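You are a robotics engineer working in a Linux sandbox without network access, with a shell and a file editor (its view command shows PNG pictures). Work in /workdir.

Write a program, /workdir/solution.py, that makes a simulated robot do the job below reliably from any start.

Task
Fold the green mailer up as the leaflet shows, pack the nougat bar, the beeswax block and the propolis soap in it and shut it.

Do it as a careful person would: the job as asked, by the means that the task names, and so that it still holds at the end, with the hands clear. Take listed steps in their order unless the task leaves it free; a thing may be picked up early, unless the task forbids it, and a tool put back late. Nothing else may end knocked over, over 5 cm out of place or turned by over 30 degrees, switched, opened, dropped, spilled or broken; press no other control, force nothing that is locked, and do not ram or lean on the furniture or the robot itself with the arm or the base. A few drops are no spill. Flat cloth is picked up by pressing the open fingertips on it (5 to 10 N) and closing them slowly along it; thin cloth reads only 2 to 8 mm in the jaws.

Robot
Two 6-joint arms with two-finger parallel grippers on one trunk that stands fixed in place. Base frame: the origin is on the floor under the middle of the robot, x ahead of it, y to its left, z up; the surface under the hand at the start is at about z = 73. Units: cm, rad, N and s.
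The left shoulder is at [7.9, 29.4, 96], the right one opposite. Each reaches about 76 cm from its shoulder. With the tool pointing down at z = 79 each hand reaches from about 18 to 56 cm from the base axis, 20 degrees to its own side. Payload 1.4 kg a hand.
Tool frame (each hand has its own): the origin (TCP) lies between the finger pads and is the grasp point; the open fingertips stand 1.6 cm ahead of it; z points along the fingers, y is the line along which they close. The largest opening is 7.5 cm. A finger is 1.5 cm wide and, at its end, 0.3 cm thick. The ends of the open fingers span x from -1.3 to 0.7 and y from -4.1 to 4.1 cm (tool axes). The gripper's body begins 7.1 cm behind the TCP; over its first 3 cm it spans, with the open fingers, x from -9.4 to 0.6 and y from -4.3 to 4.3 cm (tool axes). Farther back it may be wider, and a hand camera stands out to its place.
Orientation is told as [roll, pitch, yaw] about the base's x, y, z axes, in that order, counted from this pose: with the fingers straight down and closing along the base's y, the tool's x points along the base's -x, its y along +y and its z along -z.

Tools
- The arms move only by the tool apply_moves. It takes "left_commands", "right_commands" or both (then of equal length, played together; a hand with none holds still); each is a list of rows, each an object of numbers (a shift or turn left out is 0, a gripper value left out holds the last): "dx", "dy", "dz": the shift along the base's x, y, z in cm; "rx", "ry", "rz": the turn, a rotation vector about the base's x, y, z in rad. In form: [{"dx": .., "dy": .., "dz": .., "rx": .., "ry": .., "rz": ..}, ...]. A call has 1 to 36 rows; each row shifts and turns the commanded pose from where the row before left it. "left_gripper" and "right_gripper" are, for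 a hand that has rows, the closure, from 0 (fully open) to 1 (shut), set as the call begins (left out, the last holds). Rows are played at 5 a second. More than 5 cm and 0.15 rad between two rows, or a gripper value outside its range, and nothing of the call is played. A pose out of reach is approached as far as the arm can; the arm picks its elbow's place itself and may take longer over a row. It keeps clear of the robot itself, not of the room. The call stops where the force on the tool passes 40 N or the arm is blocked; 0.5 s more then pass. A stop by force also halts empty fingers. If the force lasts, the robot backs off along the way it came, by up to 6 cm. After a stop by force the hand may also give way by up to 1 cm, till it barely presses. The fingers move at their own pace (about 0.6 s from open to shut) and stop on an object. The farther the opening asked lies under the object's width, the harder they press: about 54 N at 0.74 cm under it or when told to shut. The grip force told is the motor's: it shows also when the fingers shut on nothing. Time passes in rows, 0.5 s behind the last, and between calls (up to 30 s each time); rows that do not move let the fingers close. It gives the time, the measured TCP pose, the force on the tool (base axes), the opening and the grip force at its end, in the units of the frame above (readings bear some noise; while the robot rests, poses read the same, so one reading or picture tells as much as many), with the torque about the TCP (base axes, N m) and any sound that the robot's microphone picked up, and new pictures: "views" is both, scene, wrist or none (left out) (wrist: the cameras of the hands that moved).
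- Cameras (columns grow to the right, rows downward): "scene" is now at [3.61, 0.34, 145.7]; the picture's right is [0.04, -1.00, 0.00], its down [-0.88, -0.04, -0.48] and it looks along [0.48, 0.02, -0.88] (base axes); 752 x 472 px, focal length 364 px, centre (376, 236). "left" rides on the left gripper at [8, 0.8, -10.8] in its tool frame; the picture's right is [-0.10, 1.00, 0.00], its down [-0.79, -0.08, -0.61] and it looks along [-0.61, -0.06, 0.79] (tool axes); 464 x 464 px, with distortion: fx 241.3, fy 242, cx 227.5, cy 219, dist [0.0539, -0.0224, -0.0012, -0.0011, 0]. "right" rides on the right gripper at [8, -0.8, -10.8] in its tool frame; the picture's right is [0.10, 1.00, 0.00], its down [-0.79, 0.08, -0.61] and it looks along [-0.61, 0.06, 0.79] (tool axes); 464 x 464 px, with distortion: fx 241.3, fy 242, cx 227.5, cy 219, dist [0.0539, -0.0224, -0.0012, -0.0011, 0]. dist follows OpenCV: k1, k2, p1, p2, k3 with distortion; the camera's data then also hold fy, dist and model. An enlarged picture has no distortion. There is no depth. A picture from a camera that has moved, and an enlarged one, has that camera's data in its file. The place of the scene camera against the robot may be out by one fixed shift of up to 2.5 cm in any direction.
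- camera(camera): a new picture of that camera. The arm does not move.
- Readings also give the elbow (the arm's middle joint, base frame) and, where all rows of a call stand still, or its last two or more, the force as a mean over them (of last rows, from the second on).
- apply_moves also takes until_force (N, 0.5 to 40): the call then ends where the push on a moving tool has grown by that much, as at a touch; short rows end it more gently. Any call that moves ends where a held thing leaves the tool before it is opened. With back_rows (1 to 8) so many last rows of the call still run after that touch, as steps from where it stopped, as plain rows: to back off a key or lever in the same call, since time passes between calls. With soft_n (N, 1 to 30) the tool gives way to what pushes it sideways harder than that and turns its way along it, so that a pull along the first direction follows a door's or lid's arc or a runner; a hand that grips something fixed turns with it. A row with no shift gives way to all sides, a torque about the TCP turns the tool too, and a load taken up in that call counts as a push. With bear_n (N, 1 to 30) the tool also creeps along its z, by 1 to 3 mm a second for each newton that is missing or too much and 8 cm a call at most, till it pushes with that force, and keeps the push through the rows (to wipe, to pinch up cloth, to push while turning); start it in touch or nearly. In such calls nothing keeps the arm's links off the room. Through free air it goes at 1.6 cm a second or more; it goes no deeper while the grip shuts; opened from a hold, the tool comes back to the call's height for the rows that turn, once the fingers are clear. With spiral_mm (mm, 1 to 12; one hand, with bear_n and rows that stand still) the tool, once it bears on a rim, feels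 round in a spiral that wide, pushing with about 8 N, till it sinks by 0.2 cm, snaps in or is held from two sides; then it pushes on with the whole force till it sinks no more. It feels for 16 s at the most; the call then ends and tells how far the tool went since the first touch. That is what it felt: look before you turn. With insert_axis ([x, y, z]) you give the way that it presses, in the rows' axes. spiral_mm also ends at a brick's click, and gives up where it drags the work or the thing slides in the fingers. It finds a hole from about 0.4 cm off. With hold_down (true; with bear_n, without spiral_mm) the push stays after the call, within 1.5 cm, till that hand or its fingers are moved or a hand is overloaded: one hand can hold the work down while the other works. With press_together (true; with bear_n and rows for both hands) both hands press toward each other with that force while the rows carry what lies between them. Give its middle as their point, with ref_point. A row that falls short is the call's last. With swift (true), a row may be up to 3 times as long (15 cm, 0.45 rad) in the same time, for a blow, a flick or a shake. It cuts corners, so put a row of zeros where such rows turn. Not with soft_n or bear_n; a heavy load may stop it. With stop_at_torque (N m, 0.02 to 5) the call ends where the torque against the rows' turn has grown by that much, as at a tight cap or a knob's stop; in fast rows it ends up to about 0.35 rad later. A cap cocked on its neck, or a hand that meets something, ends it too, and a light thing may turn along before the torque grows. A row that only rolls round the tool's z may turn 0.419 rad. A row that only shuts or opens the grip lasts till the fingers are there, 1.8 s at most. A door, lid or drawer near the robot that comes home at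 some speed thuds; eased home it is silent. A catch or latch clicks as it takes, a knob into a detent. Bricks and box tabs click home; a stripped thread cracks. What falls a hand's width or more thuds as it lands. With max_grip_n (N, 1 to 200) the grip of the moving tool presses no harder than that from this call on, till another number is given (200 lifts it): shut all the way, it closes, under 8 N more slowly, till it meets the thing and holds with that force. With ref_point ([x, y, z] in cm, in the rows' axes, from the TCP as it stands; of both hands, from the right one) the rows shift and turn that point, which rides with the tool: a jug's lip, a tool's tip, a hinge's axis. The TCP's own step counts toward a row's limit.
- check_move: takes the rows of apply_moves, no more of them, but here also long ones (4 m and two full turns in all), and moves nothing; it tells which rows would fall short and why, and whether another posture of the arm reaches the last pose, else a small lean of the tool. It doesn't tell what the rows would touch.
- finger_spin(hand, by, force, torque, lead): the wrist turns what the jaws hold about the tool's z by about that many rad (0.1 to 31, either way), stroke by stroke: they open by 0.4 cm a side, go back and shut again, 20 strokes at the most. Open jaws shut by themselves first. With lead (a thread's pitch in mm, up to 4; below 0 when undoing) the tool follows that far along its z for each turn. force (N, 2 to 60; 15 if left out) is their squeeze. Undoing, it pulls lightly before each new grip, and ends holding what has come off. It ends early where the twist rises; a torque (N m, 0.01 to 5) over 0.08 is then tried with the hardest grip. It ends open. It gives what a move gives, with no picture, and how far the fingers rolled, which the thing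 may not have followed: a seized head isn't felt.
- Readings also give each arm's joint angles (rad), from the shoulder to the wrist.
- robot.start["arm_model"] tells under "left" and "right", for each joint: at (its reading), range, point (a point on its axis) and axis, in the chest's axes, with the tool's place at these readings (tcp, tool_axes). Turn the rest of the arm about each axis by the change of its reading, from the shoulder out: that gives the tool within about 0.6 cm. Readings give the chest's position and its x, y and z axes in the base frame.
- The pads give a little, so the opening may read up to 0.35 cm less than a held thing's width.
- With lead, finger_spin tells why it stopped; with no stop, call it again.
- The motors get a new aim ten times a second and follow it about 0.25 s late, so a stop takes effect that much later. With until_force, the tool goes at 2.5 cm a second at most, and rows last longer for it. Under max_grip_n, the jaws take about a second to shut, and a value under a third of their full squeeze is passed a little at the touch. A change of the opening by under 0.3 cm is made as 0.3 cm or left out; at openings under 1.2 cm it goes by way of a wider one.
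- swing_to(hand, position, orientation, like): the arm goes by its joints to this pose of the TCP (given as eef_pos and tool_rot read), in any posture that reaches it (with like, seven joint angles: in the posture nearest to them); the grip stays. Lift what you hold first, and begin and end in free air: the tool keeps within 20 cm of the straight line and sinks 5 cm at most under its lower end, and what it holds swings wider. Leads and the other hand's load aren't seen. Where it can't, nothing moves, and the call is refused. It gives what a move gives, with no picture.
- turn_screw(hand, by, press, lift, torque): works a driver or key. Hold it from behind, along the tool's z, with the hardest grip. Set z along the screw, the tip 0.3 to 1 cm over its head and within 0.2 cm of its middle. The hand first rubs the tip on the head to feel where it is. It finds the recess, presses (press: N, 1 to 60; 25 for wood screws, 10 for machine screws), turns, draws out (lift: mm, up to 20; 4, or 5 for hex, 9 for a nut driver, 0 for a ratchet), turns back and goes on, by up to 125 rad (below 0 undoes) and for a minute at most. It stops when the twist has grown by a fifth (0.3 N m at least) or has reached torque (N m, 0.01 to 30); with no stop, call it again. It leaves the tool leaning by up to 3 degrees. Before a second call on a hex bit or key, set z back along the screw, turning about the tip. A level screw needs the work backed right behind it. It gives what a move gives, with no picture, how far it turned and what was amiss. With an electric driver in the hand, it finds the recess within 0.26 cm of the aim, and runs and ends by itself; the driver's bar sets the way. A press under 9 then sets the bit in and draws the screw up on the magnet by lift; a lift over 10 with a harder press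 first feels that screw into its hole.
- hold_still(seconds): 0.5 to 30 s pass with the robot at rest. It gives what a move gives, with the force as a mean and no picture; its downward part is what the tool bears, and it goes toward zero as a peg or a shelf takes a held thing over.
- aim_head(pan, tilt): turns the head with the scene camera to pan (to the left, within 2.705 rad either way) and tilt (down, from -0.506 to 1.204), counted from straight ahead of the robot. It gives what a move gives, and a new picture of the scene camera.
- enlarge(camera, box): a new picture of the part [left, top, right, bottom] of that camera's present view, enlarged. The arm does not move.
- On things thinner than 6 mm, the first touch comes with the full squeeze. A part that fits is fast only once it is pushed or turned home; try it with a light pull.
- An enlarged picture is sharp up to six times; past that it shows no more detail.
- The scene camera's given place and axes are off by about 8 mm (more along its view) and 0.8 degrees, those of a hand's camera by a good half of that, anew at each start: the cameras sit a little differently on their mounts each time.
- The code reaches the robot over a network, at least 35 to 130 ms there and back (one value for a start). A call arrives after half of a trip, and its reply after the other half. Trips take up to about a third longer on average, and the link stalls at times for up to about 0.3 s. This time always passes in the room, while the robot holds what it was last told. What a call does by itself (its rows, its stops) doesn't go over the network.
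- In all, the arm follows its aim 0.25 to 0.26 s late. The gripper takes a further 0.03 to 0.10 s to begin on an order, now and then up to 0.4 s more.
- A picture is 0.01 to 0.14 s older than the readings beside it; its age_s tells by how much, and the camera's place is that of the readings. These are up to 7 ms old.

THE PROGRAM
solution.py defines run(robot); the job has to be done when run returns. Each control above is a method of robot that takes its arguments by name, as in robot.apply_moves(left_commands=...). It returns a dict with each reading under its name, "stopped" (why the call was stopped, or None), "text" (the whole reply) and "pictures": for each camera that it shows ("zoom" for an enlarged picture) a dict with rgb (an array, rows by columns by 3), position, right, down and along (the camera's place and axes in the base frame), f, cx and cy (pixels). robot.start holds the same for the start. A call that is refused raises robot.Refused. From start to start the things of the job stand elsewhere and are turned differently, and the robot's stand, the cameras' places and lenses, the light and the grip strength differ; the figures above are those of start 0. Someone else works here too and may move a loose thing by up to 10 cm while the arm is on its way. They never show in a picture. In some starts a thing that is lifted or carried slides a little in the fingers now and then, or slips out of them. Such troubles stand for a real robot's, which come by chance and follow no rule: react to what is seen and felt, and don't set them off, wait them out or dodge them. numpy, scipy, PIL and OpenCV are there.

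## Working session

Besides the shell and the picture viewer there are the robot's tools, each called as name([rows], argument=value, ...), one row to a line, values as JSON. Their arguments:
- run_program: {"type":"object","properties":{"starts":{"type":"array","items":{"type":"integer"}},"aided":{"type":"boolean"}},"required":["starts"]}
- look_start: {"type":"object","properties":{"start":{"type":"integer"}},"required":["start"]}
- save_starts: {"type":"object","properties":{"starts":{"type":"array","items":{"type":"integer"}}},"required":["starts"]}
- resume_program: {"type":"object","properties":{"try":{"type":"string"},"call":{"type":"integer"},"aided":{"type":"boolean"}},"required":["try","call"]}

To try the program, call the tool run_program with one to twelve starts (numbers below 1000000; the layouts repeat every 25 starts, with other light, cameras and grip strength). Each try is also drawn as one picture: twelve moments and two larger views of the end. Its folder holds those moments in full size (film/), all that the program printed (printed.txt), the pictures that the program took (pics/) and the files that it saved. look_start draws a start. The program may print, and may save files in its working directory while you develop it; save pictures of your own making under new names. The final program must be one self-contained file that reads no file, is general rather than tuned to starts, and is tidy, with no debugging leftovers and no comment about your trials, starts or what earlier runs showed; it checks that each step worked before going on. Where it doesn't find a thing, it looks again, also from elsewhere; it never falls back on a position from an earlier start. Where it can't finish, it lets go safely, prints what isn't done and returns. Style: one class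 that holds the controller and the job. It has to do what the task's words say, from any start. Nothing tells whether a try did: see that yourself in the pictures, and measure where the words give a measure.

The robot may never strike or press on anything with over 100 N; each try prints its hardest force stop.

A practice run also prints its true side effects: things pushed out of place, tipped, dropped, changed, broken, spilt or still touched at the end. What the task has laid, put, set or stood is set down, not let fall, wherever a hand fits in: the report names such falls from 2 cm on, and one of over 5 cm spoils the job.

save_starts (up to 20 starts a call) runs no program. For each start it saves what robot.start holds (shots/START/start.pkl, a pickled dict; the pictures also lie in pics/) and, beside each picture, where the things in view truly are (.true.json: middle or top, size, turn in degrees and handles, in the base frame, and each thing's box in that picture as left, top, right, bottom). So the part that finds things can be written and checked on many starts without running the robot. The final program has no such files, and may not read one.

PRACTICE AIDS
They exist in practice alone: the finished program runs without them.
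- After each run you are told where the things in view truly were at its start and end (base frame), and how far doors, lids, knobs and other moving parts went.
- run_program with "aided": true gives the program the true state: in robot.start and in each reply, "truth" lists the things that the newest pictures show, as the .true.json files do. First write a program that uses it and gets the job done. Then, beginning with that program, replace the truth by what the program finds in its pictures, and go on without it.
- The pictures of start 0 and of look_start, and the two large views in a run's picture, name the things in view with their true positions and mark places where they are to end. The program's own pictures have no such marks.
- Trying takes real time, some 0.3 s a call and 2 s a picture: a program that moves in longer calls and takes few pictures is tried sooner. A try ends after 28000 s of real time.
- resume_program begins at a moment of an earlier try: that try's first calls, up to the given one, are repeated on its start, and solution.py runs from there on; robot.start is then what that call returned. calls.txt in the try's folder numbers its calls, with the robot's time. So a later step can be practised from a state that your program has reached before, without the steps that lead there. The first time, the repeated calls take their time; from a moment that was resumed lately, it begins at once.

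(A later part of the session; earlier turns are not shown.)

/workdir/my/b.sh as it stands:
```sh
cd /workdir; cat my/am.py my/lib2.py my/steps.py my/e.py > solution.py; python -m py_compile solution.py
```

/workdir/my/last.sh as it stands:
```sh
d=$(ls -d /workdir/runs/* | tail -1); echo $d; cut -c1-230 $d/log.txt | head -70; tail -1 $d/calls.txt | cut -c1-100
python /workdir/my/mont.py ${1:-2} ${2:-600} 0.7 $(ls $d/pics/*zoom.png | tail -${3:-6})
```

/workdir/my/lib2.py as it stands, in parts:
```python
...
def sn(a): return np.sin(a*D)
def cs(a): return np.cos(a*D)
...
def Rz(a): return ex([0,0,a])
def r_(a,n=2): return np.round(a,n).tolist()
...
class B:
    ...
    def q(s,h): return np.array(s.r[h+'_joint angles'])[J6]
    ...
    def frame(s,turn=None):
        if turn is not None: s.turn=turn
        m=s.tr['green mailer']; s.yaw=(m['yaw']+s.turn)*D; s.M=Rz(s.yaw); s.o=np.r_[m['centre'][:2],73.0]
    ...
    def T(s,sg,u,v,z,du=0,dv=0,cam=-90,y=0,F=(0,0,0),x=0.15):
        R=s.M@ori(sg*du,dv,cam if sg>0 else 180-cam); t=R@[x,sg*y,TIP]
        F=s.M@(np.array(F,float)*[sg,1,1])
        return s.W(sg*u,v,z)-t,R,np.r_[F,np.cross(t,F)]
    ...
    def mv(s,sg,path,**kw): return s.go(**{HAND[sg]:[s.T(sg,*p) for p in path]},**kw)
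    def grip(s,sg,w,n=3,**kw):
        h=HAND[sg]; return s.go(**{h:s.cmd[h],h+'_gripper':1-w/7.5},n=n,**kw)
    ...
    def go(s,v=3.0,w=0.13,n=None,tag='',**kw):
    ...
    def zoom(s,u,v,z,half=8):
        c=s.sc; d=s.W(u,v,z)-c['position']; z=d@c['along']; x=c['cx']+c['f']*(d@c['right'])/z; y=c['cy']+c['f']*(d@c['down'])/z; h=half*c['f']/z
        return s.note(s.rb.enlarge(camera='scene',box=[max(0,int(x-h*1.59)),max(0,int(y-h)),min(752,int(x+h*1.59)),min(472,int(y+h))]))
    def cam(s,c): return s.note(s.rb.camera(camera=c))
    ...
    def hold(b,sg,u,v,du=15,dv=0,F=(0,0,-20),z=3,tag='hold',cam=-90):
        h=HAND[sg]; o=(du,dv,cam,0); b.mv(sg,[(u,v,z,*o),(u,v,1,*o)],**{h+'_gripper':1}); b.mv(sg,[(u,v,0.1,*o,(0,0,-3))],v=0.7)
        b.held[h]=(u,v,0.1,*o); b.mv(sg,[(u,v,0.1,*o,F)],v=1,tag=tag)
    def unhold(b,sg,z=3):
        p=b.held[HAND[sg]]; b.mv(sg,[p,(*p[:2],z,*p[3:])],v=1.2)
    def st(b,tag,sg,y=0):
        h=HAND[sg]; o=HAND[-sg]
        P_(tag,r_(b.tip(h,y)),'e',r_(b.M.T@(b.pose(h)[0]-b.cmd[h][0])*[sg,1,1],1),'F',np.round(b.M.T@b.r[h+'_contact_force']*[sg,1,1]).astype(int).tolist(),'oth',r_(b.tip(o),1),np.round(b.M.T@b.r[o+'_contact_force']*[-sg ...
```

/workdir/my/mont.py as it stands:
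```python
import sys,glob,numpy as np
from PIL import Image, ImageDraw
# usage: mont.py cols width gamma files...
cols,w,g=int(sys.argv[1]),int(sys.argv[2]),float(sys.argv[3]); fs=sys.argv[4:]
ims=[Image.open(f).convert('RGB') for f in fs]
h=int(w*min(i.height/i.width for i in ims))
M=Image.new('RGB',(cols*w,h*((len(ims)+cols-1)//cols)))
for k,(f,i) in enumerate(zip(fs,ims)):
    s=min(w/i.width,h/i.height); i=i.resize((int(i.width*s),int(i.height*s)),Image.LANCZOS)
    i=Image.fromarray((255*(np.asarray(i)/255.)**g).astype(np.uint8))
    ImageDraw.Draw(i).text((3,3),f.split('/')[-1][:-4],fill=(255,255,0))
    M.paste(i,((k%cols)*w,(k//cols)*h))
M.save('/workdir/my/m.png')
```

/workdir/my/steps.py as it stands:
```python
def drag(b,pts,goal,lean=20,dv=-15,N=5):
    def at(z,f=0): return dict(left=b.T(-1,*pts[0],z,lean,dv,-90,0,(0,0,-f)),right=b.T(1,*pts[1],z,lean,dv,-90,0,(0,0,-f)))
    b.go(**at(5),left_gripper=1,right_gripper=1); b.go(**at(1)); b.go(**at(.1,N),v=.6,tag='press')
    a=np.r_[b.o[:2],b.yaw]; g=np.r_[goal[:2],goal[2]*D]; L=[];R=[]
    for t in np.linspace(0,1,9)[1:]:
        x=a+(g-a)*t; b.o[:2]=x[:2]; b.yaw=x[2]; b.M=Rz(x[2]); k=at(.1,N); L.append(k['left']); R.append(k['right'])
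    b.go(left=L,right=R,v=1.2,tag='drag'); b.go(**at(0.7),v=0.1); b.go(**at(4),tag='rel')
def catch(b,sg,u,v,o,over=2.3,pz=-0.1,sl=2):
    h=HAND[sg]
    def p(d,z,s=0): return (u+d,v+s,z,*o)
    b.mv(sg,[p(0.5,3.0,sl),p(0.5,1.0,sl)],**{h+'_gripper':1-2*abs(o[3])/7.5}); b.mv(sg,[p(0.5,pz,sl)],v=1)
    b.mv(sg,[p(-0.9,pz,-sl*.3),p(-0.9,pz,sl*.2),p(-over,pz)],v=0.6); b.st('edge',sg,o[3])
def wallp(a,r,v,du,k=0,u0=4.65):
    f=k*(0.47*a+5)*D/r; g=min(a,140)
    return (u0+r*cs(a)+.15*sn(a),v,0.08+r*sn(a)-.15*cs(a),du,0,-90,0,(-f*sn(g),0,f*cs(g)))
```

resume_program(try="runs/037_start15", call=10, aided=true)

```text
start 15: the program ran to its end; ended at 46 s after 29 calls; force stops 0; side effects: parcel is still touched; picture: runs/038_start15/film.png
truly, at the start (base frame, cm): green mailer middle [45.6, -4.2, 73.1], turned -12.0 degrees; nougat bar middle [41.9, 25.3, 73.8], turned 0.0 degrees; green mailer inside top [45.6, -3.8, 73.3], turned -12.0 degrees; beeswax block middle [56.5, 21.8, 73.8], turned 171.0 degrees; propolis soap middle [33.4, -20.3, 73.9], turned -162.0 degrees; green mailer left front ear middle [34.4, -8.9, 73.1], turned to -0.0 degrees (shut 90.0, open 0.0); green mailer front wall middle [44.1, -11.0, 73.1], turned to 0.0 degrees (shut 90.0, open 0.0); green mailer left outer wall middle [35.0, -2.0, 73.1], turned to -0.0 degrees (shut 90.0, open 0.0); green mailer left wall top middle [32.3, -1.5, 73.1], turned to -0.0 degrees (shut 90.0, open 0.0); green mailer left inner wall middle [29.7, -0.9, 73.1], turned to 0.0 degrees (shut 90.0, open 0.0); green mailer right front ear middle [53.9, -12.9, 73.1], turned to -0.0 degrees (shut 90.0, open 0.0); green mailer left lid wing middle [39.7, 11.4, 73.1], turned to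 0.0 degrees (shut 90.0, open 0.0); green mailer left back ear middle [37.2, 4.6, 73.1], turned to 0.0 degrees (shut 90.0, open 0.0); green mailer back wall middle [47.0, 2.8, 73.1], turned to -0.0 degrees (shut 90.0, open 0.0); green mailer right outer wall middle [56.1, -6.3, 73.1], turned to -0.0 degrees (shut 90.0, open 0.0); green mailer right wall top middle [58.8, -6.9, 73.1], turned to -0.0 degrees (shut 90.0, open 0.0)
truly, at the end (base frame, cm): green mailer middle [39.6, -3.3, 73.1], turned -7.0 degrees; nougat bar middle [41.9, 25.3, 73.8], turned 0.0 degrees; green mailer inside top [39.7, -2.9, 73.3], turned -7.0 degrees; beeswax block middle [56.5, 21.8, 73.8], turned 171.0 degrees; propolis soap middle [33.4, -20.3, 73.9], turned -162.0 degrees; green mailer back wall middle [40.5, 3.6, 73.7], turned to 14.0 degrees (shut 90.0, open 0.0); green mailer front wall middle [38.8, -9.6, 74.8], turned to 44.3 degrees (shut 90.0, open 0.0); green mailer left outer wall middle [29.0, -1.9, 73.2], turned to 1.0 degrees (shut 90.0, open 0.0); green mailer left back ear middle [30.6, 4.8, 73.7], turned to 0.1 degrees (shut 90.0, open 0.0); green mailer left front ear middle [29.0, -8.2, 74.7], turned to 0.0 degrees (shut 90.0, open 0.0); green mailer left wall top middle [26.3, -1.6, 73.2], turned to -0.0 degrees (shut 90.0, open 0.0); green mailer lid middle [41.4, 10.3, 75.4], turned to 0.3 degrees (shut 90.0, open 0.0); green mailer right outer wall middle [50.3, -4.7, 73.2], turned to 0.9 degrees (shut 90.0, open 0.0); green mailer left inner wall middle [23.6, -1.2, 73.3], turned to -0.0 degrees (shut 90.0, open 0.0); green mailer right back ear middle [50.4, 2.2, 73.7], turned to 0.0 degrees (shut 90.0, open 0.0); green mailer right front ear middle [48.7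, -10.8, 74.7], turned to 0.0 degrees (shut 90.0, open 0.0)
truly, parts that move: green mailer left front ear turns from 90 (shut) to 0 (open) degrees: -0 at the start, -0 to -0 on the way, 0 at the end; green mailer front wall turns from 90 (shut) to 0 (open) degrees: 0 at the start, 0 to 79.7 on the way, 44.3 at the end; green mailer left outer wall turns from 90 (shut) to 0 (open) degrees: -0 at the start, -0 to 2.5 on the way, 1 at the end; green mailer left wall top turns from 90 (shut) to 0 (open) degrees: -0 at the start, -0 to -0 on the way, -0 at the end; green mailer left inner wall turns from 90 (shut) to 0 (open) degrees: 0 at the start, 0 to 0 on the way, -0 at the end; green mailer right front ear turns from 90 (shut) to 0 (open) degrees: -0 at the start, -0 to -0 on the way, 0 at the end; green mailer left lid wing turns from 90 (shut) to 0 (open) degrees: 0 at the start, 0 to 0.1 on the way, 0.1 at the end; green mailer left back ear turns from 90 (shut) to 0 (open) degrees: 0 at the start, 0 to 0.1 on the way, 0.1 at the end
```

```bash
cd /workdir; bash my/last.sh 2 600 4
```

```text
/workdir/runs/038_start15
[16.9] hold l:[7.24,-2.91,0.06] e[-0.2,-0.1,-0.0] F[-1,-2,17] w0.0  | M[0.0,0.0,0.2] 0 t0 
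edge [9.14,-2.88,-0.03] e [1.8,-0.1,-0.0] F [9,-1,1] oth [7.2,-2.9,0.1] [3,-1,18] | M[0.0,0.0,0.2] 0 t0 F=1
12 [8.91,-2.9,2.37] e [1.9,-0.1,-0.2] F [6,2,-2] oth [7.2,-2.9,0.1] [2,-2,18] | M[0.0,0.0,0.9] 0 t9 B=9 F=3 Lo=1
30 [7.86,-2.96,5.81] e [2.1,-0.2,-0.2] F [8,1,0] oth [7.2,-2.9,0.1] [4,-2,18] | M[-0.3,-0.0,1.9] 0 t22 B=22 F=6 Lo=2
42 [6.75,-2.97,7.89] e [2.4,-0.2,-0.1] F [7,0,0] oth [7.2,-2.9,0.1] [3,-1,18] | M[-0.7,-0.1,2.6] 0 t32 B=32 F=6 Lo=2
52 [5.41,-3.04,9.55] e [2.6,-0.3,0.1] F [9,1,4] oth [7.2,-2.9,0.1] [2,-1,17] | M[-1.1,-0.0,3.2] 0 t41 B=40 F=6 Lo=2
rel [10.55,-2.95,5.62] e [0.2,-0.1,0.1] F [-2,3,0] oth [7.2,-2.9,0.1] [3,0,18] | M[-0.1,-0.1,1.3] 0 t14 B=14 F=1 Lo=2
under [7.36,-2.97,1.3] e [0.1,-0.2,0.3] F [1,0,2] oth [7.2,-2.9,0.1] [2,-2,17] | M[-0.1,-0.1,1.3] 0 t14 B=14 F=1 Lo=2
[36.1] hold l:[-0.12,-2.93,0.1] e[0.1,-0.1,-0.0] F[-2,1,21] w0.0  | M[0.1,-0.1,0.1] 0 t0 B=14 F=29 Lo=1
45 [7.37,-2.99,2.72] e [-0.1,-0.2,0.0] F [1,-1,-6] oth [-0.1,-2.9,0.1] [1,1,20] | M[0.1,-0.1,0.1] 0 t0 B=14 F=47 Lo=1
70 [5.56,-3.0,4.33] e [-0.5,-0.2,0.7] F [4,0,-4] oth [-0.1,-2.9,0.1] [1,0,21] | M[0.1,-0.1,0.1] 0 t0 B=14 F=80 Lo=1
90 [3.27,-2.88,5.5] e [-1.4,-0.0,1.5] F [0,0,-1] oth [-0.1,-2.9,0.1] [1,0,21] | M[0.1,-0.1,0.1] 0 t0 B=14 F=44 Lo=1
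110 [1.79,-2.54,4.99] e [-1.6,0.3,1.2] F [0,1,-1] oth [-0.1,-2.9,0.1] [2,0,22] | M[0.1,-0.1,0.1] 0 t0 B=14 F=44 Lo=1
128 [1.56,-2.46,3.67] e [-0.8,0.3,0.5] F [1,-1,2] oth [-0.1,-2.9,0.1] [3,0,21] | M[0.1,-0.1,0.1] 0 t0 B=14 F=44 Lo=1
142 [1.56,-2.51,2.13] e [-0.2,0.3,-0.4] F [1,-1,0] oth [-0.1,-2.9,0.1] [3,0,20] | M[0.1,-0.1,0.1] 0 t0 B=14 F=44 Lo=1
150 [1.28,-2.61,1.71] e [-0.2,0.2,-0.4] F [1,-2,2] oth [-0.1,-2.9,0.1] [2,0,20] | M[0.1,-0.1,0.1] 0 t0 B=14 F=44 Lo=1
rel [10.57,-2.96,6.99] e [0.0,-0.2,0.1] F [0,0,-3] oth [-0.1,-2.9,0.1] [3,-1,21] | M[0.1,-0.1,0.1] 0 t0 B=14 F=44 Lo=1
39 46.2 s enlarge
```

View /workdir/my/m.png

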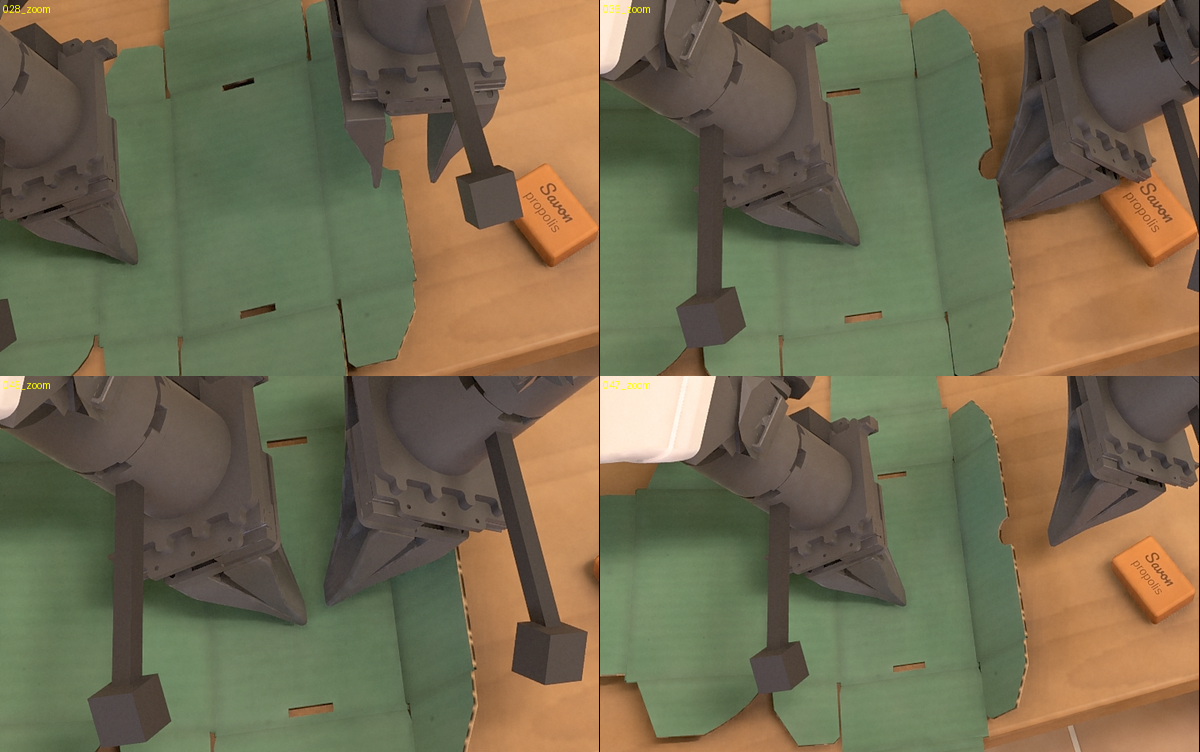

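```bash
cd /workdir; sed -n 22,30p runs/038_start15/calls.txt
cat > my/e.py <<'E'
def run(robot):
    b=B(robot); b.frame(-90)
    A=1; y=-1.5; v=-2.8
    b.held['left']=(0,v,0.1,25,0,-90,0); b.mv(-A,[(*b.held['left'],(-5,0,-20))])
    for a in (45,70,90,110,128,142,152):
        b.mv(A,[wallp(a,3.6,v,np.interp(a,[45,110],[55,40]),12)],v=1); b.st(a,A)
    b.zoom(0,0,0,10)
    b.mv(A,[wallp(a,r,v,40) for a,r in ((130,3.6),(100,3.6),(70,4),(55,6),(60,9))],v=1.5); b.st('rel',A); b.zoom(0,0,0,14)
    b.unhold(-A,4); b.mv(-A,[(12,v,9,35),(24,v,7,55)]); b.frame()
    b.mv(A,[(2,v,7,25)]); b.hold(A,0,v,25,0,F=(-4,0,-18)); b.frame()
    b.mv(-A,[(25,v,2,60),(22,v,1,60)]); b.zoom(-10,0,0,14)
    for u in (17,12,9,7.3): b.mv(-A,[(u,v,1,60)],v=2); b.st(u,-A)
    b.zoom(-6,0,0,14)
    for a in (45,70,90,110,128,142,152):
        b.mv(-A,[wallp(a,3.6,v,np.interp(a,[45,110],[60,40]),12)],v=1); b.st(a,-A)
    b.zoom(0,0,0,10)
    b.mv(-A,[wallp(a,r,v,40) for a,r in ((130,3.6),(100,3.6),(70,4),(45,6),(35,9))],v=1.5); b.st('rel',-A); b.zoom(0,0,0,14)
E
bash my/b.sh
```

```text
22 28.6 s apply_moves
23 28.6 s enlarge
24 31.0 s apply_moves
25 32.6 s apply_moves
26 33.9 s apply_moves
27 35.0 s apply_moves
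28 36.1 s apply_moves
29 36.2 s enlarge
30 37.6 s apply_moves
```

resume_program(try="runs/038_start15", call=29, aided=true)

```text
start 15: the program ran to its end; ended at 70 s after 35 calls; force stops 1, the hardest at 44 N; side effects: parcel is still touched; picture: runs/039_start15/film.png
truly, at the start (base frame, cm): green mailer middle [45.6, -4.2, 73.1], turned -12.0 degrees; nougat bar middle [41.9, 25.3, 73.8], turned 0.0 degrees; green mailer inside top [45.6, -3.8, 73.3], turned -12.0 degrees; beeswax block middle [56.5, 21.8, 73.8], turned 171.0 degrees; propolis soap middle [33.4, -20.3, 73.9], turned -162.0 degrees; green mailer left front ear middle [34.4, -8.9, 73.1], turned to -0.0 degrees (shut 90.0, open 0.0); green mailer front wall middle [44.1, -11.0, 73.1], turned to 0.0 degrees (shut 90.0, open 0.0); green mailer left outer wall middle [35.0, -2.0, 73.1], turned to -0.0 degrees (shut 90.0, open 0.0); green mailer left wall top middle [32.3, -1.5, 73.1], turned to -0.0 degrees (shut 90.0, open 0.0); green mailer left inner wall middle [29.7, -0.9, 73.1], turned to 0.0 degrees (shut 90.0, open 0.0); green mailer right front ear middle [53.9, -12.9, 73.1], turned to -0.0 degrees (shut 90.0, open 0.0); green mailer left lid wing middle [39.7, 11.4, 73.1], turned to 0.0 degrees (shut 90.0, open 0.0); green mailer left back ear middle [37.2, 4.6, 73.1], turned to 0.0 degrees (shut 90.0, open 0.0); green mailer back wall middle [47.0, 2.8, 73.1], turned to -0.0 degrees (shut 90.0, open 0.0); green mailer right outer wall middle [56.1, -6.3, 73.1], turned to -0.0 degrees (shut 90.0, open 0.0); green mailer right wall top middle [58.8, -6.9, 73.1], turned to -0.0 degrees (shut 90.0, open 0.0)
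truly, at the end (base frame, cm): green mailer middle [39.5, -3.9, 73.1], turned -7.0 degrees; nougat bar middle [40.6, 14.3, 73.8], turned 2.0 degrees; green mailer inside top [39.5, -3.5, 73.3], turned -7.0 degrees; beeswax block middle [56.5, 21.8, 73.8], turned 171.0 degrees; propolis soap middle [33.4, -20.3, 73.9], turned -162.0 degrees; green mailer front wall middle [38.8, -9.2, 75.4], turned to 71.5 degrees (shut 90.0, open 0.0); green mailer lid middle [40.7, 5.9, 80.4], turned to 31.0 degrees (shut 90.0, open 0.0); green mailer tuck flap middle [41.2, 9.4, 85.0], turned to -60.1 degrees (shut 90.0, open 0.0); green mailer left lid wing middle [31.9, 7.1, 80.5], turned to 0.1 degrees (shut 90.0, open 0.0); green mailer back wall middle [40.3, 2.6, 74.7], turned to 39.2 degrees (shut 90.0, open 0.0); green mailer left outer wall middle [28.8, -2.5, 73.2], turned to 0.2 degrees (shut 90.0, open 0.0); green mailer left front ear middle [28.9, -7.9, 75.3], turned to -0.1 degrees (shut 90.0, open 0.0); green mailer left back ear middle [30.4, 3.7, 74.6], turned to 0.3 degrees (shut 90.0, open 0.0); green mailer left wall top middle [26.1, -2.2, 73.2], turned to 0.0 degrees (shut 90.0, open 0.0); green mailer right lid wing middle [49.6, 4.8, 80.5], turned to 0.0 degrees (shut 90.0, open 0.0); green mailer left inner wall middle [23.5, -1.8, 73.2], turned to -0.0 degrees (shut 90.0, open 0.0)
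truly, parts that move: green mailer left front ear turns from 90 (shut) to 0 (open) degrees: -0 at the start, -11.6 to -0 on the way, -0.1 at the end; green mailer front wall turns from 90 (shut) to 0 (open) degrees: 0 at the start, 0 to 140.9 on the way, 71.5 at the end; green mailer left outer wall turns from 90 (shut) to 0 (open) degrees: -0 at the start, -0 to 2.5 on the way, 0.2 at the end; green mailer left wall top turns from 90 (shut) to 0 (open) degrees: -0 at the start, -0 to -0 on the way, 0 at the end; green mailer left inner wall turns from 90 (shut) to 0 (open) degrees: 0 at the start, 0 to 0 on the way, -0 at the end; green mailer right front ear turns from 90 (shut) to 0 (open) degrees: -0 at the start, -11.6 to -0 on the way, -0.1 at the end; green mailer left lid wing turns from 90 (shut) to 0 (open) degrees: 0 at the start, 0 to 0.1 on the way, 0.1 at the end; green mailer left back ear turns from 90 (shut) to 0 (open) degrees: 0 at the start, 0 to 0.3 on the way, 0.3 at the end
```

```bash
cd /workdir; bash my/last.sh 3 500 6
```

```text
/workdir/runs/039_start15
[37.4]  l:[-0.5,-3.11,0.32] e[0.0,0.0,0.0] F[-2,0,10] w0.0  STOP stopped in row 1 (left hand): the force on the tool passed its limit at 44 N (the readings are from after the stop); the commanded pose is now the measured one <stop
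45 [7.76,-2.87,1.68] e [0.4,-0.1,-0.8] F [0,2,-6] oth [-0.5,-3.1,0.3] [3,1,11] | M[-0.1,-0.1,0.2] 0 t0 B=14 F=35
70 [6.56,-2.96,2.79] e [0.5,-0.2,-0.6] F [6,1,-4] oth [-0.4,-3.1,0.3] [2,0,10] | M[-0.1,-0.1,0.1] 0 t0 B=14 F=55
90 [5.23,-2.93,3.2] e [0.4,-0.1,-0.4] F [6,0,-1] oth [-0.4,-3.1,0.3] [2,1,10] | M[-0.1,-0.1,0.1] 0 t0 B=14 F=79
110 [3.99,-2.96,3.24] e [0.4,-0.2,-0.2] F [7,-3,2] oth [-0.4,-3.1,0.3] [2,0,10] | M[-0.1,-0.1,0.1] 0 t0 B=14 F=100
128 [2.98,-2.94,2.75] e [0.4,-0.1,-0.2] F [6,-1,3] oth [-0.4,-3.1,0.3] [2,0,11] | M[-0.1,-0.1,0.1] 0 t0 B=14 F=120
142 [2.28,-2.94,2.25] e [0.4,-0.1,-0.1] F [7,-3,7] oth [-0.4,-3.1,0.3] [4,0,11] | M[-0.1,-0.1,0.1] 0 t0 B=14 F=135 Lfe=-1 Rfe=-1
152 [2.03,-3.04,1.97] e [0.5,-0.2,0.1] F [11,-1,14] oth [-0.4,-3.1,0.3] [2,1,10] | M[-0.1,-0.1,0.1] 0 t0 B=14 F=141 Lfe=-11 Rfe=-11
rel [9.35,-2.82,7.66] e [0.1,-0.0,-0.1] F [0,-1,-2] oth [-0.4,-3.1,0.3] [3,1,12] | M[-0.1,-0.1,0.1] 0 t0 B=14 F=72
[54.9] hold r:[0.26,-3.01,-0.09] e[0.2,-0.2,-0.2] F[6,-2,19] w0.0  | M[0.1,0.0,0.1] 0 t0 B=14 F=72
17 [17.29,-3.04,1.2] e [0.3,-0.2,0.2] F [5,3,4] oth [0.2,-3.0,-0.1] [6,0,19] | M[0.0,0.0,0.1] 0 t0 B=19 F=72 L=2
12 [13.01,-3.07,1.71] e [1.0,-0.3,0.7] F [23,3,13] oth [0.8,-3.0,-0.1] [10,-1,23] | M[0.9,0.1,0.1] 0 t0 F=72 L=37 T=3
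9 [9.61,-3.02,1.01] e [0.6,-0.2,0.0] F [3,0,4] oth [0.8,-3.0,-0.1] [10,-1,24] | M[0.9,0.1,0.1] 0 t0 B=11 F=72 L=61 T=-100
7.3 [8.04,-3.06,0.62] e [0.7,-0.3,-0.3] F [6,-2,7] oth [0.8,-3.0,-0.1] [8,0,24] | M[0.9,0.1,0.1] 0 t0 B=18 F=72 L=58 T=-124
45 [7.86,-3.04,1.77] e [0.5,-0.2,-0.7] F [2,1,-2] oth [0.8,-3.0,-0.1] [9,1,24] | M[0.9,0.1,0.1] 0 t0 B=27 F=72 L=50 T=-120
70 [7.18,-3.08,2.29] e [1.1,-0.3,-1.0] F [9,-3,2] oth [0.8,-3.0,-0.1] [9,2,23] | M[0.9,0.1,0.1] 0 t0 B=38 F=72 L=49 T=-123
90 [5.8,-3.18,2.73] e [0.9,-0.4,-0.9] F [8,3,0] oth [0.8,-3.0,-0.1] [8,1,24] | M[0.9,0.1,0.1] 0 t0 B=56 F=72 L=37 T=-133
110 [5.01,-3.29,2.58] e [1.3,-0.5,-0.9] F [12,-2,8] oth [0.8,-3.0,-0.1] [9,1,24] | M[0.9,0.1,0.1] 0 t0 B=66 F=72 L=35 T=-140
128 [4.02,-3.32,1.95] e [1.4,-0.5,-1.0] F [8,0,6] oth [0.8,-3.0,-0.1] [9,1,24] | M[0.9,0.1,0.1] 0 t0 B=86 F=72 L=25 T=-79
142 [4.05,-3.35,0.59] e [2.0,-0.5,-1.7] F [10,-1,5] oth [0.8,-3.0,-0.1] [9,1,24] | M[0.9,0.1,0.1] 0 t0 B=72 F=72 L=25 T=-75
152 [3.85,-3.35,0.17] e [2.1,-0.5,-1.6] F [12,0,8] oth [0.8,-3.0,-0.1] [8,1,24] | M[0.9,0.1,0.1] 0 t0 B=73 F=72 L=26 T=-75
rel [12.82,-3.09,4.09] e [0.6,-0.3,-1.0] F [0,2,-1] oth [0.8,-3.0,-0.1] [8,0,24] | M[0.9,0.1,0.1] 0 t0 B=39 F=72 L=31 T=-60
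64 69.8 s enlarge
```

View /workdir/my/m.png

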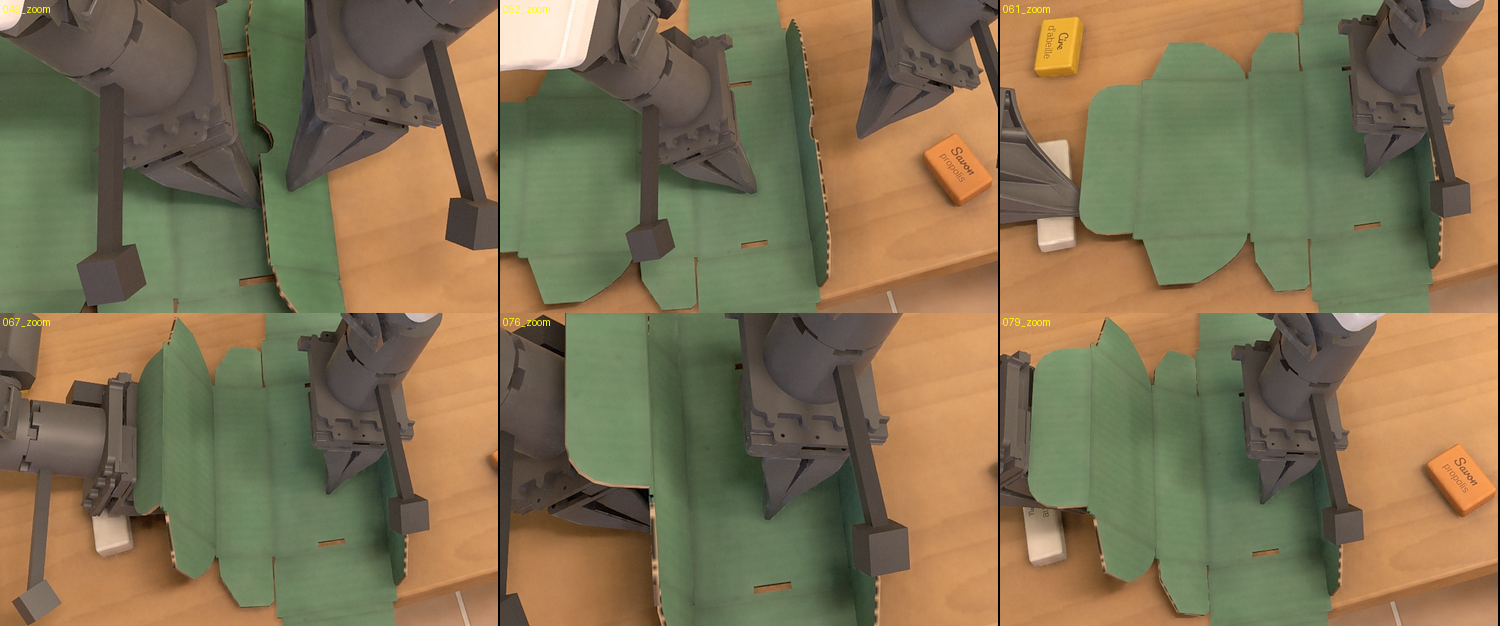

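```bash
cd /workdir; sed -n 39,47p runs/039_start15/calls.txt
cat > my/e.py <<'E'
def run(robot):
    b=B(robot); b.frame(-90)
    A=1; v=-2.8
    b.mv(A,[(2,v,7,25)]); b.hold(A,0,v,25,0,F=(-3,0,-14)); b.frame()
    b.mv(-A,[(24,v,2.6,60),(17.5,v,2.4,60)]); b.st('in',-A)
    for a,r in ((35,12.5),(55,12),(60,8),(68,4.2),(90,3.7),(110,3.7),(128,3.7),(142,3.7),(152,3.7)):
        b.mv(-A,[wallp(a,r,v,np.interp(a,[70,110],[60,48]),22)],v=1.5); b.st((a,r),-A)
        if a in (55,68): b.zoom(-6,0,0,14)
    b.zoom(0,0,0,10)
    b.mv(-A,[wallp(a,r,v,50) for a,r in ((130,3.7),(100,3.7),(70,4),(45,5),(25,9))],v=1.5); b.st('rel',-A); b.zoom(0,0,0,14)
    b.unhold(A,8); b.mv(-A,[(20,v,6,40),(22,v,16,15)]); b.mv(A,[(14,v,14,15)]); b.cam('scene'); b.st('end',A)
E
bash my/b.sh
```

```text
39 44.1 s enlarge
40 46.6 s apply_moves
41 46.7 s enlarge
42 48.3 s apply_moves
43 50.6 s apply_moves
44 51.8 s apply_moves
45 53.0 s apply_moves
46 53.9 s apply_moves
47 54.9 s apply_moves
```

resume_program(try="runs/039_start15", call=43, aided=true)

```text
start 15: the program ran to its end; ended at 75 s after 24 calls; force stops 1, the hardest at 44 N; side effects: none; picture: runs/040_start15/film.png
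truly, at the start (base frame, cm): green mailer middle [45.6, -4.2, 73.1], turned -12.0 degrees; nougat bar middle [41.9, 25.3, 73.8], turned 0.0 degrees; green mailer inside top [45.6, -3.8, 73.3], turned -12.0 degrees; beeswax block middle [56.5, 21.8, 73.8], turned 171.0 degrees; propolis soap middle [33.4, -20.3, 73.9], turned -162.0 degrees; green mailer left front ear middle [34.4, -8.9, 73.1], turned to -0.0 degrees (shut 90.0, open 0.0); green mailer front wall middle [44.1, -11.0, 73.1], turned to 0.0 degrees (shut 90.0, open 0.0); green mailer left outer wall middle [35.0, -2.0, 73.1], turned to -0.0 degrees (shut 90.0, open 0.0); green mailer left wall top middle [32.3, -1.5, 73.1], turned to -0.0 degrees (shut 90.0, open 0.0); green mailer left inner wall middle [29.7, -0.9, 73.1], turned to 0.0 degrees (shut 90.0, open 0.0); green mailer right front ear middle [53.9, -12.9, 73.1], turned to -0.0 degrees (shut 90.0, open 0.0); green mailer left lid wing middle [39.7, 11.4, 73.1], turned to 0.0 degrees (shut 90.0, open 0.0); green mailer left back ear middle [37.2, 4.6, 73.1], turned to 0.0 degrees (shut 90.0, open 0.0); green mailer back wall middle [47.0, 2.8, 73.1], turned to -0.0 degrees (shut 90.0, open 0.0); green mailer right outer wall middle [56.1, -6.3, 73.1], turned to -0.0 degrees (shut 90.0, open 0.0); green mailer right wall top middle [58.8, -6.9, 73.1], turned to -0.0 degrees (shut 90.0, open 0.0)
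truly, at the end (base frame, cm): green mailer middle [39.5, -3.0, 73.1], turned -7.0 degrees; nougat bar middle [41.9, 25.3, 73.8], turned 0.0 degrees; green mailer inside top [39.5, -2.6, 73.3], turned -7.0 degrees; beeswax block middle [56.5, 21.8, 73.8], turned 171.0 degrees; propolis soap middle [33.4, -20.3, 73.9], turned -162.0 degrees; green mailer tuck flap middle [41.3, 10.3, 86.1], turned to 1.3 degrees (shut 90.0, open 0.0); green mailer front wall middle [38.8, -8.4, 75.4], turned to 71.7 degrees (shut 90.0, open 0.0); green mailer lid middle [40.7, 6.2, 81.1], turned to -18.2 degrees (shut 90.0, open 0.0); green mailer left lid wing middle [31.9, 7.4, 81.1], turned to 0.1 degrees (shut 90.0, open 0.0); green mailer left front ear middle [28.9, -7.0, 75.3], turned to -0.1 degrees (shut 90.0, open 0.0); green mailer right lid wing middle [49.5, 5.1, 81.1], turned to 0.0 degrees (shut 90.0, open 0.0); green mailer right front ear middle [48.7, -9.6, 75.3], turned to -0.1 degrees (shut 90.0, open 0.0); green mailer left outer wall middle [28.8, -1.6, 73.2], turned to 0.0 degrees (shut 90.0, open 0.0); green mailer back wall middle [40.2, 2.5, 75.4], turned to 68.4 degrees (shut 90.0, open 0.0); green mailer left wall top middle [26.1, -1.3, 73.2], turned to -0.0 degrees (shut 90.0, open 0.0); green mailer left back ear middle [30.3, 3.7, 75.2], turned to -0.9 degrees (shut 90.0, open 0.0)
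truly, parts that move: green mailer left front ear turns from 90 (shut) to 0 (open) degrees: -0 at the start, -11.6 to -0 on the way, -0.1 at the end; green mailer front wall turns from 90 (shut) to 0 (open) degrees: 0 at the start, 0 to 140.9 on the way, 71.7 at the end; green mailer left outer wall turns from 90 (shut) to 0 (open) degrees: -0 at the start, -0 to 1 on the way, 0 at the end; green mailer left wall top turns from 90 (shut) to 0 (open) degrees: -0 at the start, -0 to -0 on the way, -0 at the end; green mailer left inner wall turns from 90 (shut) to 0 (open) degrees: 0 at the start, 0 to 0 on the way, -0 at the end; green mailer right front ear turns from 90 (shut) to 0 (open) degrees: -0 at the start, -11.6 to -0 on the way, -0.1 at the end; green mailer left lid wing turns from 90 (shut) to 0 (open) degrees: 0 at the start, 0 to 0.1 on the way, 0.1 at the end; green mailer left back ear turns from 90 (shut) to 0 (open) degrees: 0 at the start, -10.8 to 0.1 on the way, -0.9 at the end
```

```bash
cd /workdir; bash my/last.sh 2 600 4
```

```text
/workdir/runs/040_start15
[55.0] hold r:[0.25,-2.98,-0.02] e[0.2,-0.2,-0.1] F[4,1,15] w0.0  | M[0.1,0.0,0.1] 0 t0 B=14 F=72
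in [17.72,-2.72,2.02] e [0.2,0.1,-0.4] F [1,2,-1] oth [0.1,-3.0,-0.0] [3,1,14] | M[0.0,0.0,0.1] 0 t0 B=19 F=72 L=2
(35,12.5) [15.03,-2.65,6.72] e [0.1,0.2,-0.4] F [1,2,-2] oth [0.1,-3.0,-0.0] [5,1,15] | M[0.0,0.0,0.1] 0 t0 B=32 F=72 L=8 T=2
(55,12) [11.75,-2.66,9.55] e [0.1,0.1,-0.3] F [3,4,-1] oth [0.1,-3.0,-0.0] [4,0,16] | M[0.0,0.0,0.1] 0 t0 B=49 F=72 L=10 T=1
(60,8) [8.81,-2.67,7.06] e [0.0,0.1,0.1] F [3,3,0] oth [0.1,-3.0,-0.0] [3,0,15] | M[0.0,0.0,0.1] 0 t0 B=58 F=72 L=8 T=1
(68,4.2) [6.16,-2.83,4.47] e [-0.2,-0.0,0.5] F [4,-3,5] oth [0.1,-3.0,-0.0] [4,0,14] | M[0.0,0.0,0.1] 0 t0 B=72 F=72 L=1 T=1
(90,3.7) [4.06,-2.85,4.71] e [-0.7,-0.0,0.8] F [3,0,3] oth [0.1,-3.0,-0.0] [3,-1,13] | M[0.0,0.0,0.1] 0 t0 B=98 F=72 L=1 T=1
(110,3.7) [2.75,-2.88,4.38] e [-0.7,-0.1,0.7] F [3,2,3] oth [0.1,-3.0,-0.0] [4,-1,12] | M[0.0,0.0,0.1] 0 t0 B=115 F=72 L=-2 T=2
(128,3.7) [2.07,-2.89,3.78] e [-0.4,-0.1,0.6] F [8,0,11] oth [0.1,-3.0,-0.0] [5,0,13] | M[0.0,0.0,0.1] 0 t0 B=125 F=72 L=-19 T=1
(142,3.7) [1.43,-2.92,3.24] e [-0.3,-0.1,0.7] F [8,-2,13] oth [0.1,-3.0,-0.0] [7,-1,14] | M[0.0,0.0,0.1] 0 t0 B=136 F=72 Lbe=-2 L=-37 Rbe=-2 T=1
(152,3.7) [1.15,-2.98,2.94] e [-0.2,-0.1,0.9] F [10,-1,15] oth [0.1,-3.0,-0.0] [5,-2,14] | M[0.0,0.0,0.1] 0 t0 B=140 F=72 Lbe=-10 L=-44 Rbe=-10 T=1
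rel [12.87,-2.73,3.4] e [-0.0,0.1,-0.3] F [0,-2,0] oth [0.1,-3.0,-0.0] [6,0,16] | M[0.0,0.0,0.1] 0 t0 B=68 F=72 L=-18 Rbe=-11? T=1
end [13.78,-2.72,14.05] e [-0.2,0.1,0.0] F [-1,4,-1] oth [21.9,-2.6,15.8] [-1,0,-1] | M[0.0,0.0,0.1] 0 t0 B=68 F=72 L=-18 Rbe=-11? T=1
67 74.6 s camera
```

View /workdir/my/m.png

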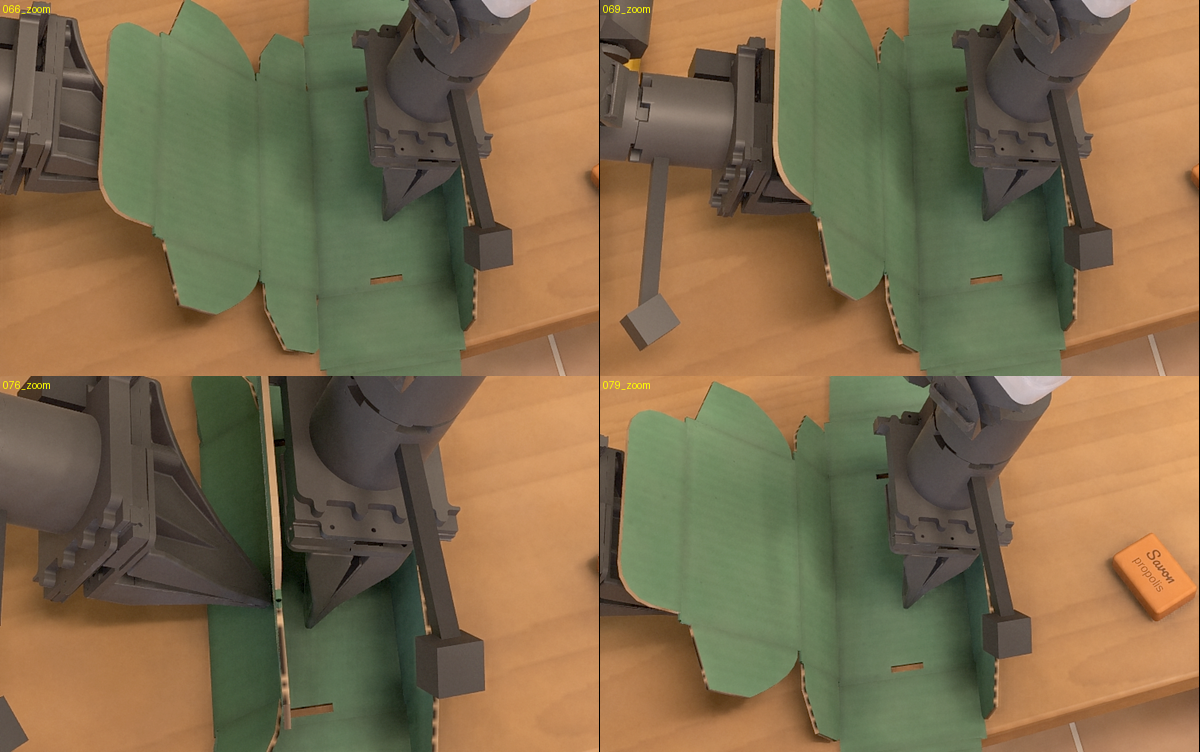

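```bash
cd /workdir
cat >> my/steps.py <<'E'
def carry(b,sg,p,goal,lift=0.3):
    h=HAND[sg]; q=lambda dz:(p[0],p[1],p[2]+dz,*p[3:]); hi=(p[0]+5*np.tan(p[3]*D),p[1]+5*np.tan(p[4]*D),p[2]+5,*p[3:])
    b.mv(sg,[(hi[0],hi[1],15,*p[3:]),hi,p],**{h+'_gripper':0.6}); b.grip(sg,0,4,max_grip_n=30); b.st('grip',sg)
    a=np.r_[b.o[:2],b.yaw]; g=np.r_[goal[:2],goal[2]*D]; L=[]
    for t in np.linspace(0,1,9)[1:]:
        x=a+(g-a)*t; b.o[:2]=x[:2]; b.yaw=x[2]; b.M=Rz(x[2]); L.append(b.T(sg,*q(lift)))
    b.go(**{h:L+[b.T(sg,*p)]}); b.grip(sg,2.5,max_grip_n=200); b.mv(sg,[hi,(hi[0],hi[1],15,*p[3:])]); b.st('turned',sg)
def earp(e,f,s,h=1.8,W=72,du=50,cam=0,gap=0.35):
    "e=-1 front, +1 back"
    n=s*sn(f)-gap*cs(f)
    return (8+s*cs(f)+gap*sn(f),e*(4.65+h*cs(W)-n*sn(W)),0.08+h*sn(W)+n*cs(W),du,0,cam)
E
cat > my/e.py <<'E'
def run(robot):
    b=B(robot); b.frame(-90)
    A=1
    b.mv(A,[(26,-4,16,15)])
    carry(b,-A,(-5.25,-2.5,1.8,-18,0,-90),(39,0,-180)); b.cam('scene'); b.frame(0); b.zoom(0,0,0,16)
    b.mv(-A,[(2,-1.5,9,20,-20)]); b.hold(-A,2,-1.5,20,-20,F=(-3,3,-12)); b.frame()
    for e,nm in ((-1,'right front ear'),(1,'right back ear')):
        b.mv(A,[(16,e*7,8,50,0,0),(14,e*7,2,50,0,0),earp(e,-15,3.1)],right_gripper=1); b.zoom(8,0,2,10)
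        for f in (30,60,90,115,135,150):
            b.mv(A,[earp(e,f,3.1)],v=1.3); b.st(f,A)
        b.zoom(8,0,2,10)
        b.mv(A,[earp(e,f,s) for f,s in ((120,3.1),(85,3.3),(55,4))]+[(14,e*2,5,50,0,0)],v=1.5); b.st('rel',A)
    b.mv(A,[(20,0,10,20,0,-70)]); b.zoom(6,0,2,12); b.unhold(-A,9); b.st('end',A)
E
bash my/b.sh
```

```text
(no output)
```

resume_program(try="runs/040_start15", call=67, aided=true)

```text
start 15: the program crashed; ended at 90 s after 10 calls; force stops 0; side effects: none; picture: runs/041_start15/film.png
truly, at the start (base frame, cm): green mailer middle [45.6, -4.2, 73.1], turned -12.0 degrees; nougat bar middle [41.9, 25.3, 73.8], turned 0.0 degrees; green mailer inside top [45.6, -3.8, 73.3], turned -12.0 degrees; beeswax block middle [56.5, 21.8, 73.8], turned 171.0 degrees; propolis soap middle [33.4, -20.3, 73.9], turned -162.0 degrees; green mailer left front ear middle [34.4, -8.9, 73.1], turned to -0.0 degrees (shut 90.0, open 0.0); green mailer front wall middle [44.1, -11.0, 73.1], turned to 0.0 degrees (shut 90.0, open 0.0); green mailer left outer wall middle [35.0, -2.0, 73.1], turned to -0.0 degrees (shut 90.0, open 0.0); green mailer left wall top middle [32.3, -1.5, 73.1], turned to -0.0 degrees (shut 90.0, open 0.0); green mailer left inner wall middle [29.7, -0.9, 73.1], turned to 0.0 degrees (shut 90.0, open 0.0); green mailer right front ear middle [53.9, -12.9, 73.1], turned to -0.0 degrees (shut 90.0, open 0.0); green mailer left lid wing middle [39.7, 11.4, 73.1], turned to 0.0 degrees (shut 90.0, open 0.0); green mailer left back ear middle [37.2, 4.6, 73.1], turned to 0.0 degrees (shut 90.0, open 0.0); green mailer back wall middle [47.0, 2.8, 73.1], turned to -0.0 degrees (shut 90.0, open 0.0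); green mailer right outer wall middle [56.1, -6.3, 73.1], turned to -0.0 degrees (shut 90.0, open 0.0); green mailer right wall top middle [58.8, -6.9, 73.1], turned to -0.0 degrees (shut 90.0, open 0.0)
truly, at the end (base frame, cm): green mailer middle [42.5, -9.3, 76.9], turned 23.0 degrees; green mailer inside top [42.4, -9.0, 76.6], turned 23.0 degrees; beeswax block middle [56.5, 21.8, 73.8], turned 171.0 degrees; propolis soap middle [33.4, -20.3, 73.9], turned -162.0 degrees; green mailer front wall middle [43.1, -10.7, 82.5], turned to 71.7 degrees (shut 90.0, open 0.0); green mailer left front ear middle [34.0, -14.7, 82.4], turned to -0.1 degrees (shut 90.0, open 0.0); green mailer left outer wall middle [32.6, -13.5, 76.9], turned to 0.0 degrees (shut 90.0, open 0.0); green mailer right front ear middle [52.3, -6.9, 82.4], turned to -0.1 degrees (shut 90.0, open 0.0); green mailer left wall top middle [30.1, -14.6, 76.9], turned to -0.0 degrees (shut 90.0, open 0.0); green mailer back wall middle [40.5, -4.5, 73.7], turned to 64.8 degrees (shut 90.0, open 0.0); green mailer left back ear middle [31.4, -8.6, 73.7], turned to -0.9 degrees (shut 90.0, open 0.0); green mailer left inner wall middle [27.7, -15.6, 76.9], turned to -0.0 degrees (shut 90.0, open 0.0); green mailer lid middle [37.8, 1.7, 73.9], turned to -17.9 degrees (shut 90.0, open 0.0); green mailer left lid wing middle [29.6, -1.7, 73.8], turned to 0.1 degrees (shut 90.0, open 0.0); green mailer right outer wall middle [52.4, -5.1, 76.9], turned to 0.1 degrees (shut 90.0, open 0.0); green mailer right back ear middle [49.7, -0.8, 73.7], turned to -0.9 degrees (shut 90.0, open 0.0)
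truly, parts that move: green mailer left front ear turns from 90 (shut) to 0 (open) degrees: -0 at the start, -0.1 to -0 on the way, -0.1 at the end; green mailer front wall turns from 90 (shut) to 0 (open) degrees: 0 at the start, 0 to 71.8 on the way, 71.7 at the end; green mailer left outer wall turns from 90 (shut) to 0 (open) degrees: -0 at the start, -0 to 0.2 on the way, 0 at the end; green mailer left wall top turns from 90 (shut) to 0 (open) degrees: -0 at the start, -0 to -0 on the way, -0 at the end; green mailer left inner wall turns from 90 (shut) to 0 (open) degrees: 0 at the start, 0 to 0 on the way, -0 at the end; green mailer right front ear turns from 90 (shut) to 0 (open) degrees: -0 at the start, -0.1 to -0 on the way, -0.1 at the end; green mailer left lid wing turns from 90 (shut) to 0 (open) degrees: 0 at the start, 0 to 0.1 on the way, 0.1 at the end; green mailer left back ear turns from 90 (shut) to 0 (open) degrees: 0 at the start, -10.8 to 0.1 on the way, -0.9 at the end
Traceback (most recent call last):
  File "solution.py", line 156, in run
    b.mv(-A,[(2,-1.5,9,20,-20)]); b.hold(-A,2,-1.5,20,-20,F=(-3,3,-12)); b.frame()
    ~~~~^^^^^^^^^^^^^^^^^^^^^^^^
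  File "solution.py", line 62, in mv
    def mv(s,sg,path,**kw): return s.go(**{HAND[sg]:[s.T(sg,*p) for p in path]},**kw)
                                   ~~~~^^^^^^^^^^^^^^^^^^^^^^^^^^^^^^^^^^^^^^^^^^^^^^
  File "solution.py", line 93, in go
    if s.nshort>2: raise RuntimeError('reach')
                   ^^^^^^^^^^^^^^^^^^^^^^^^^^^
RuntimeError: reach
```

```bash
cd /workdir; bash my/last.sh 3 500 6
```

```text
/workdir/runs/041_start15
[78.2]  l:[13.82,-12.36,7.04] e[0.0,0.0,0.0] F[-2,-4,1] w3.0  <left hand ou=row 7 (row 7: joint 4 at its end (1 is at the shoulder); short by 1.7 cm and 0.105 rad)> | M[6.5,4.1,3.3] 30 t41 B=64 F=72 L=-19 T=1
grip [13.81,-12.39,7.04] e [-0.0,-0.0,-0.0] F [-1,0,0] oth [26.0,-4.1,16.1] [1,1,-1] | M[5.9,3.7,3.9] 30 t52 B=65 F=72 L=-18 T=1
[81.3]  l:[-10.32,-12.15,6.85] e[0.0,0.0,0.0] F[2,-2,0] w0.0  <left hand ou=row 1 (row 1: joint 4 at its end (1 is at the shoulder); short by 2.2 cm and 0.105 rad)> | M[-3.5,9.3,3.9] 113 t52 B=65 F=72 L=-18 T=1
turned [-6.91,-2.53,14.84] e [-0.0,-0.0,-0.2] F [0,0,-2] oth [6.7,28.3,16.1] [0,0,-1] | M[-3.5,9.3,3.9] 113 t52 B=65 F=72 L=-18 T=1
[89.6]  l:[2.87,4.06,17.8] e[0.0,0.0,0.0] F[-2,3,-1] w2.5  <left hand ou=row 13 (row 13: joint 6 at its end (1 is at the shoulder); short by 0.9 cm and 0.122 rad)> | M[0.0,0.0,3.9] 0 t52 B=65 F=72 L=-18 T=1?
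77 89.6 s apply_moves
```

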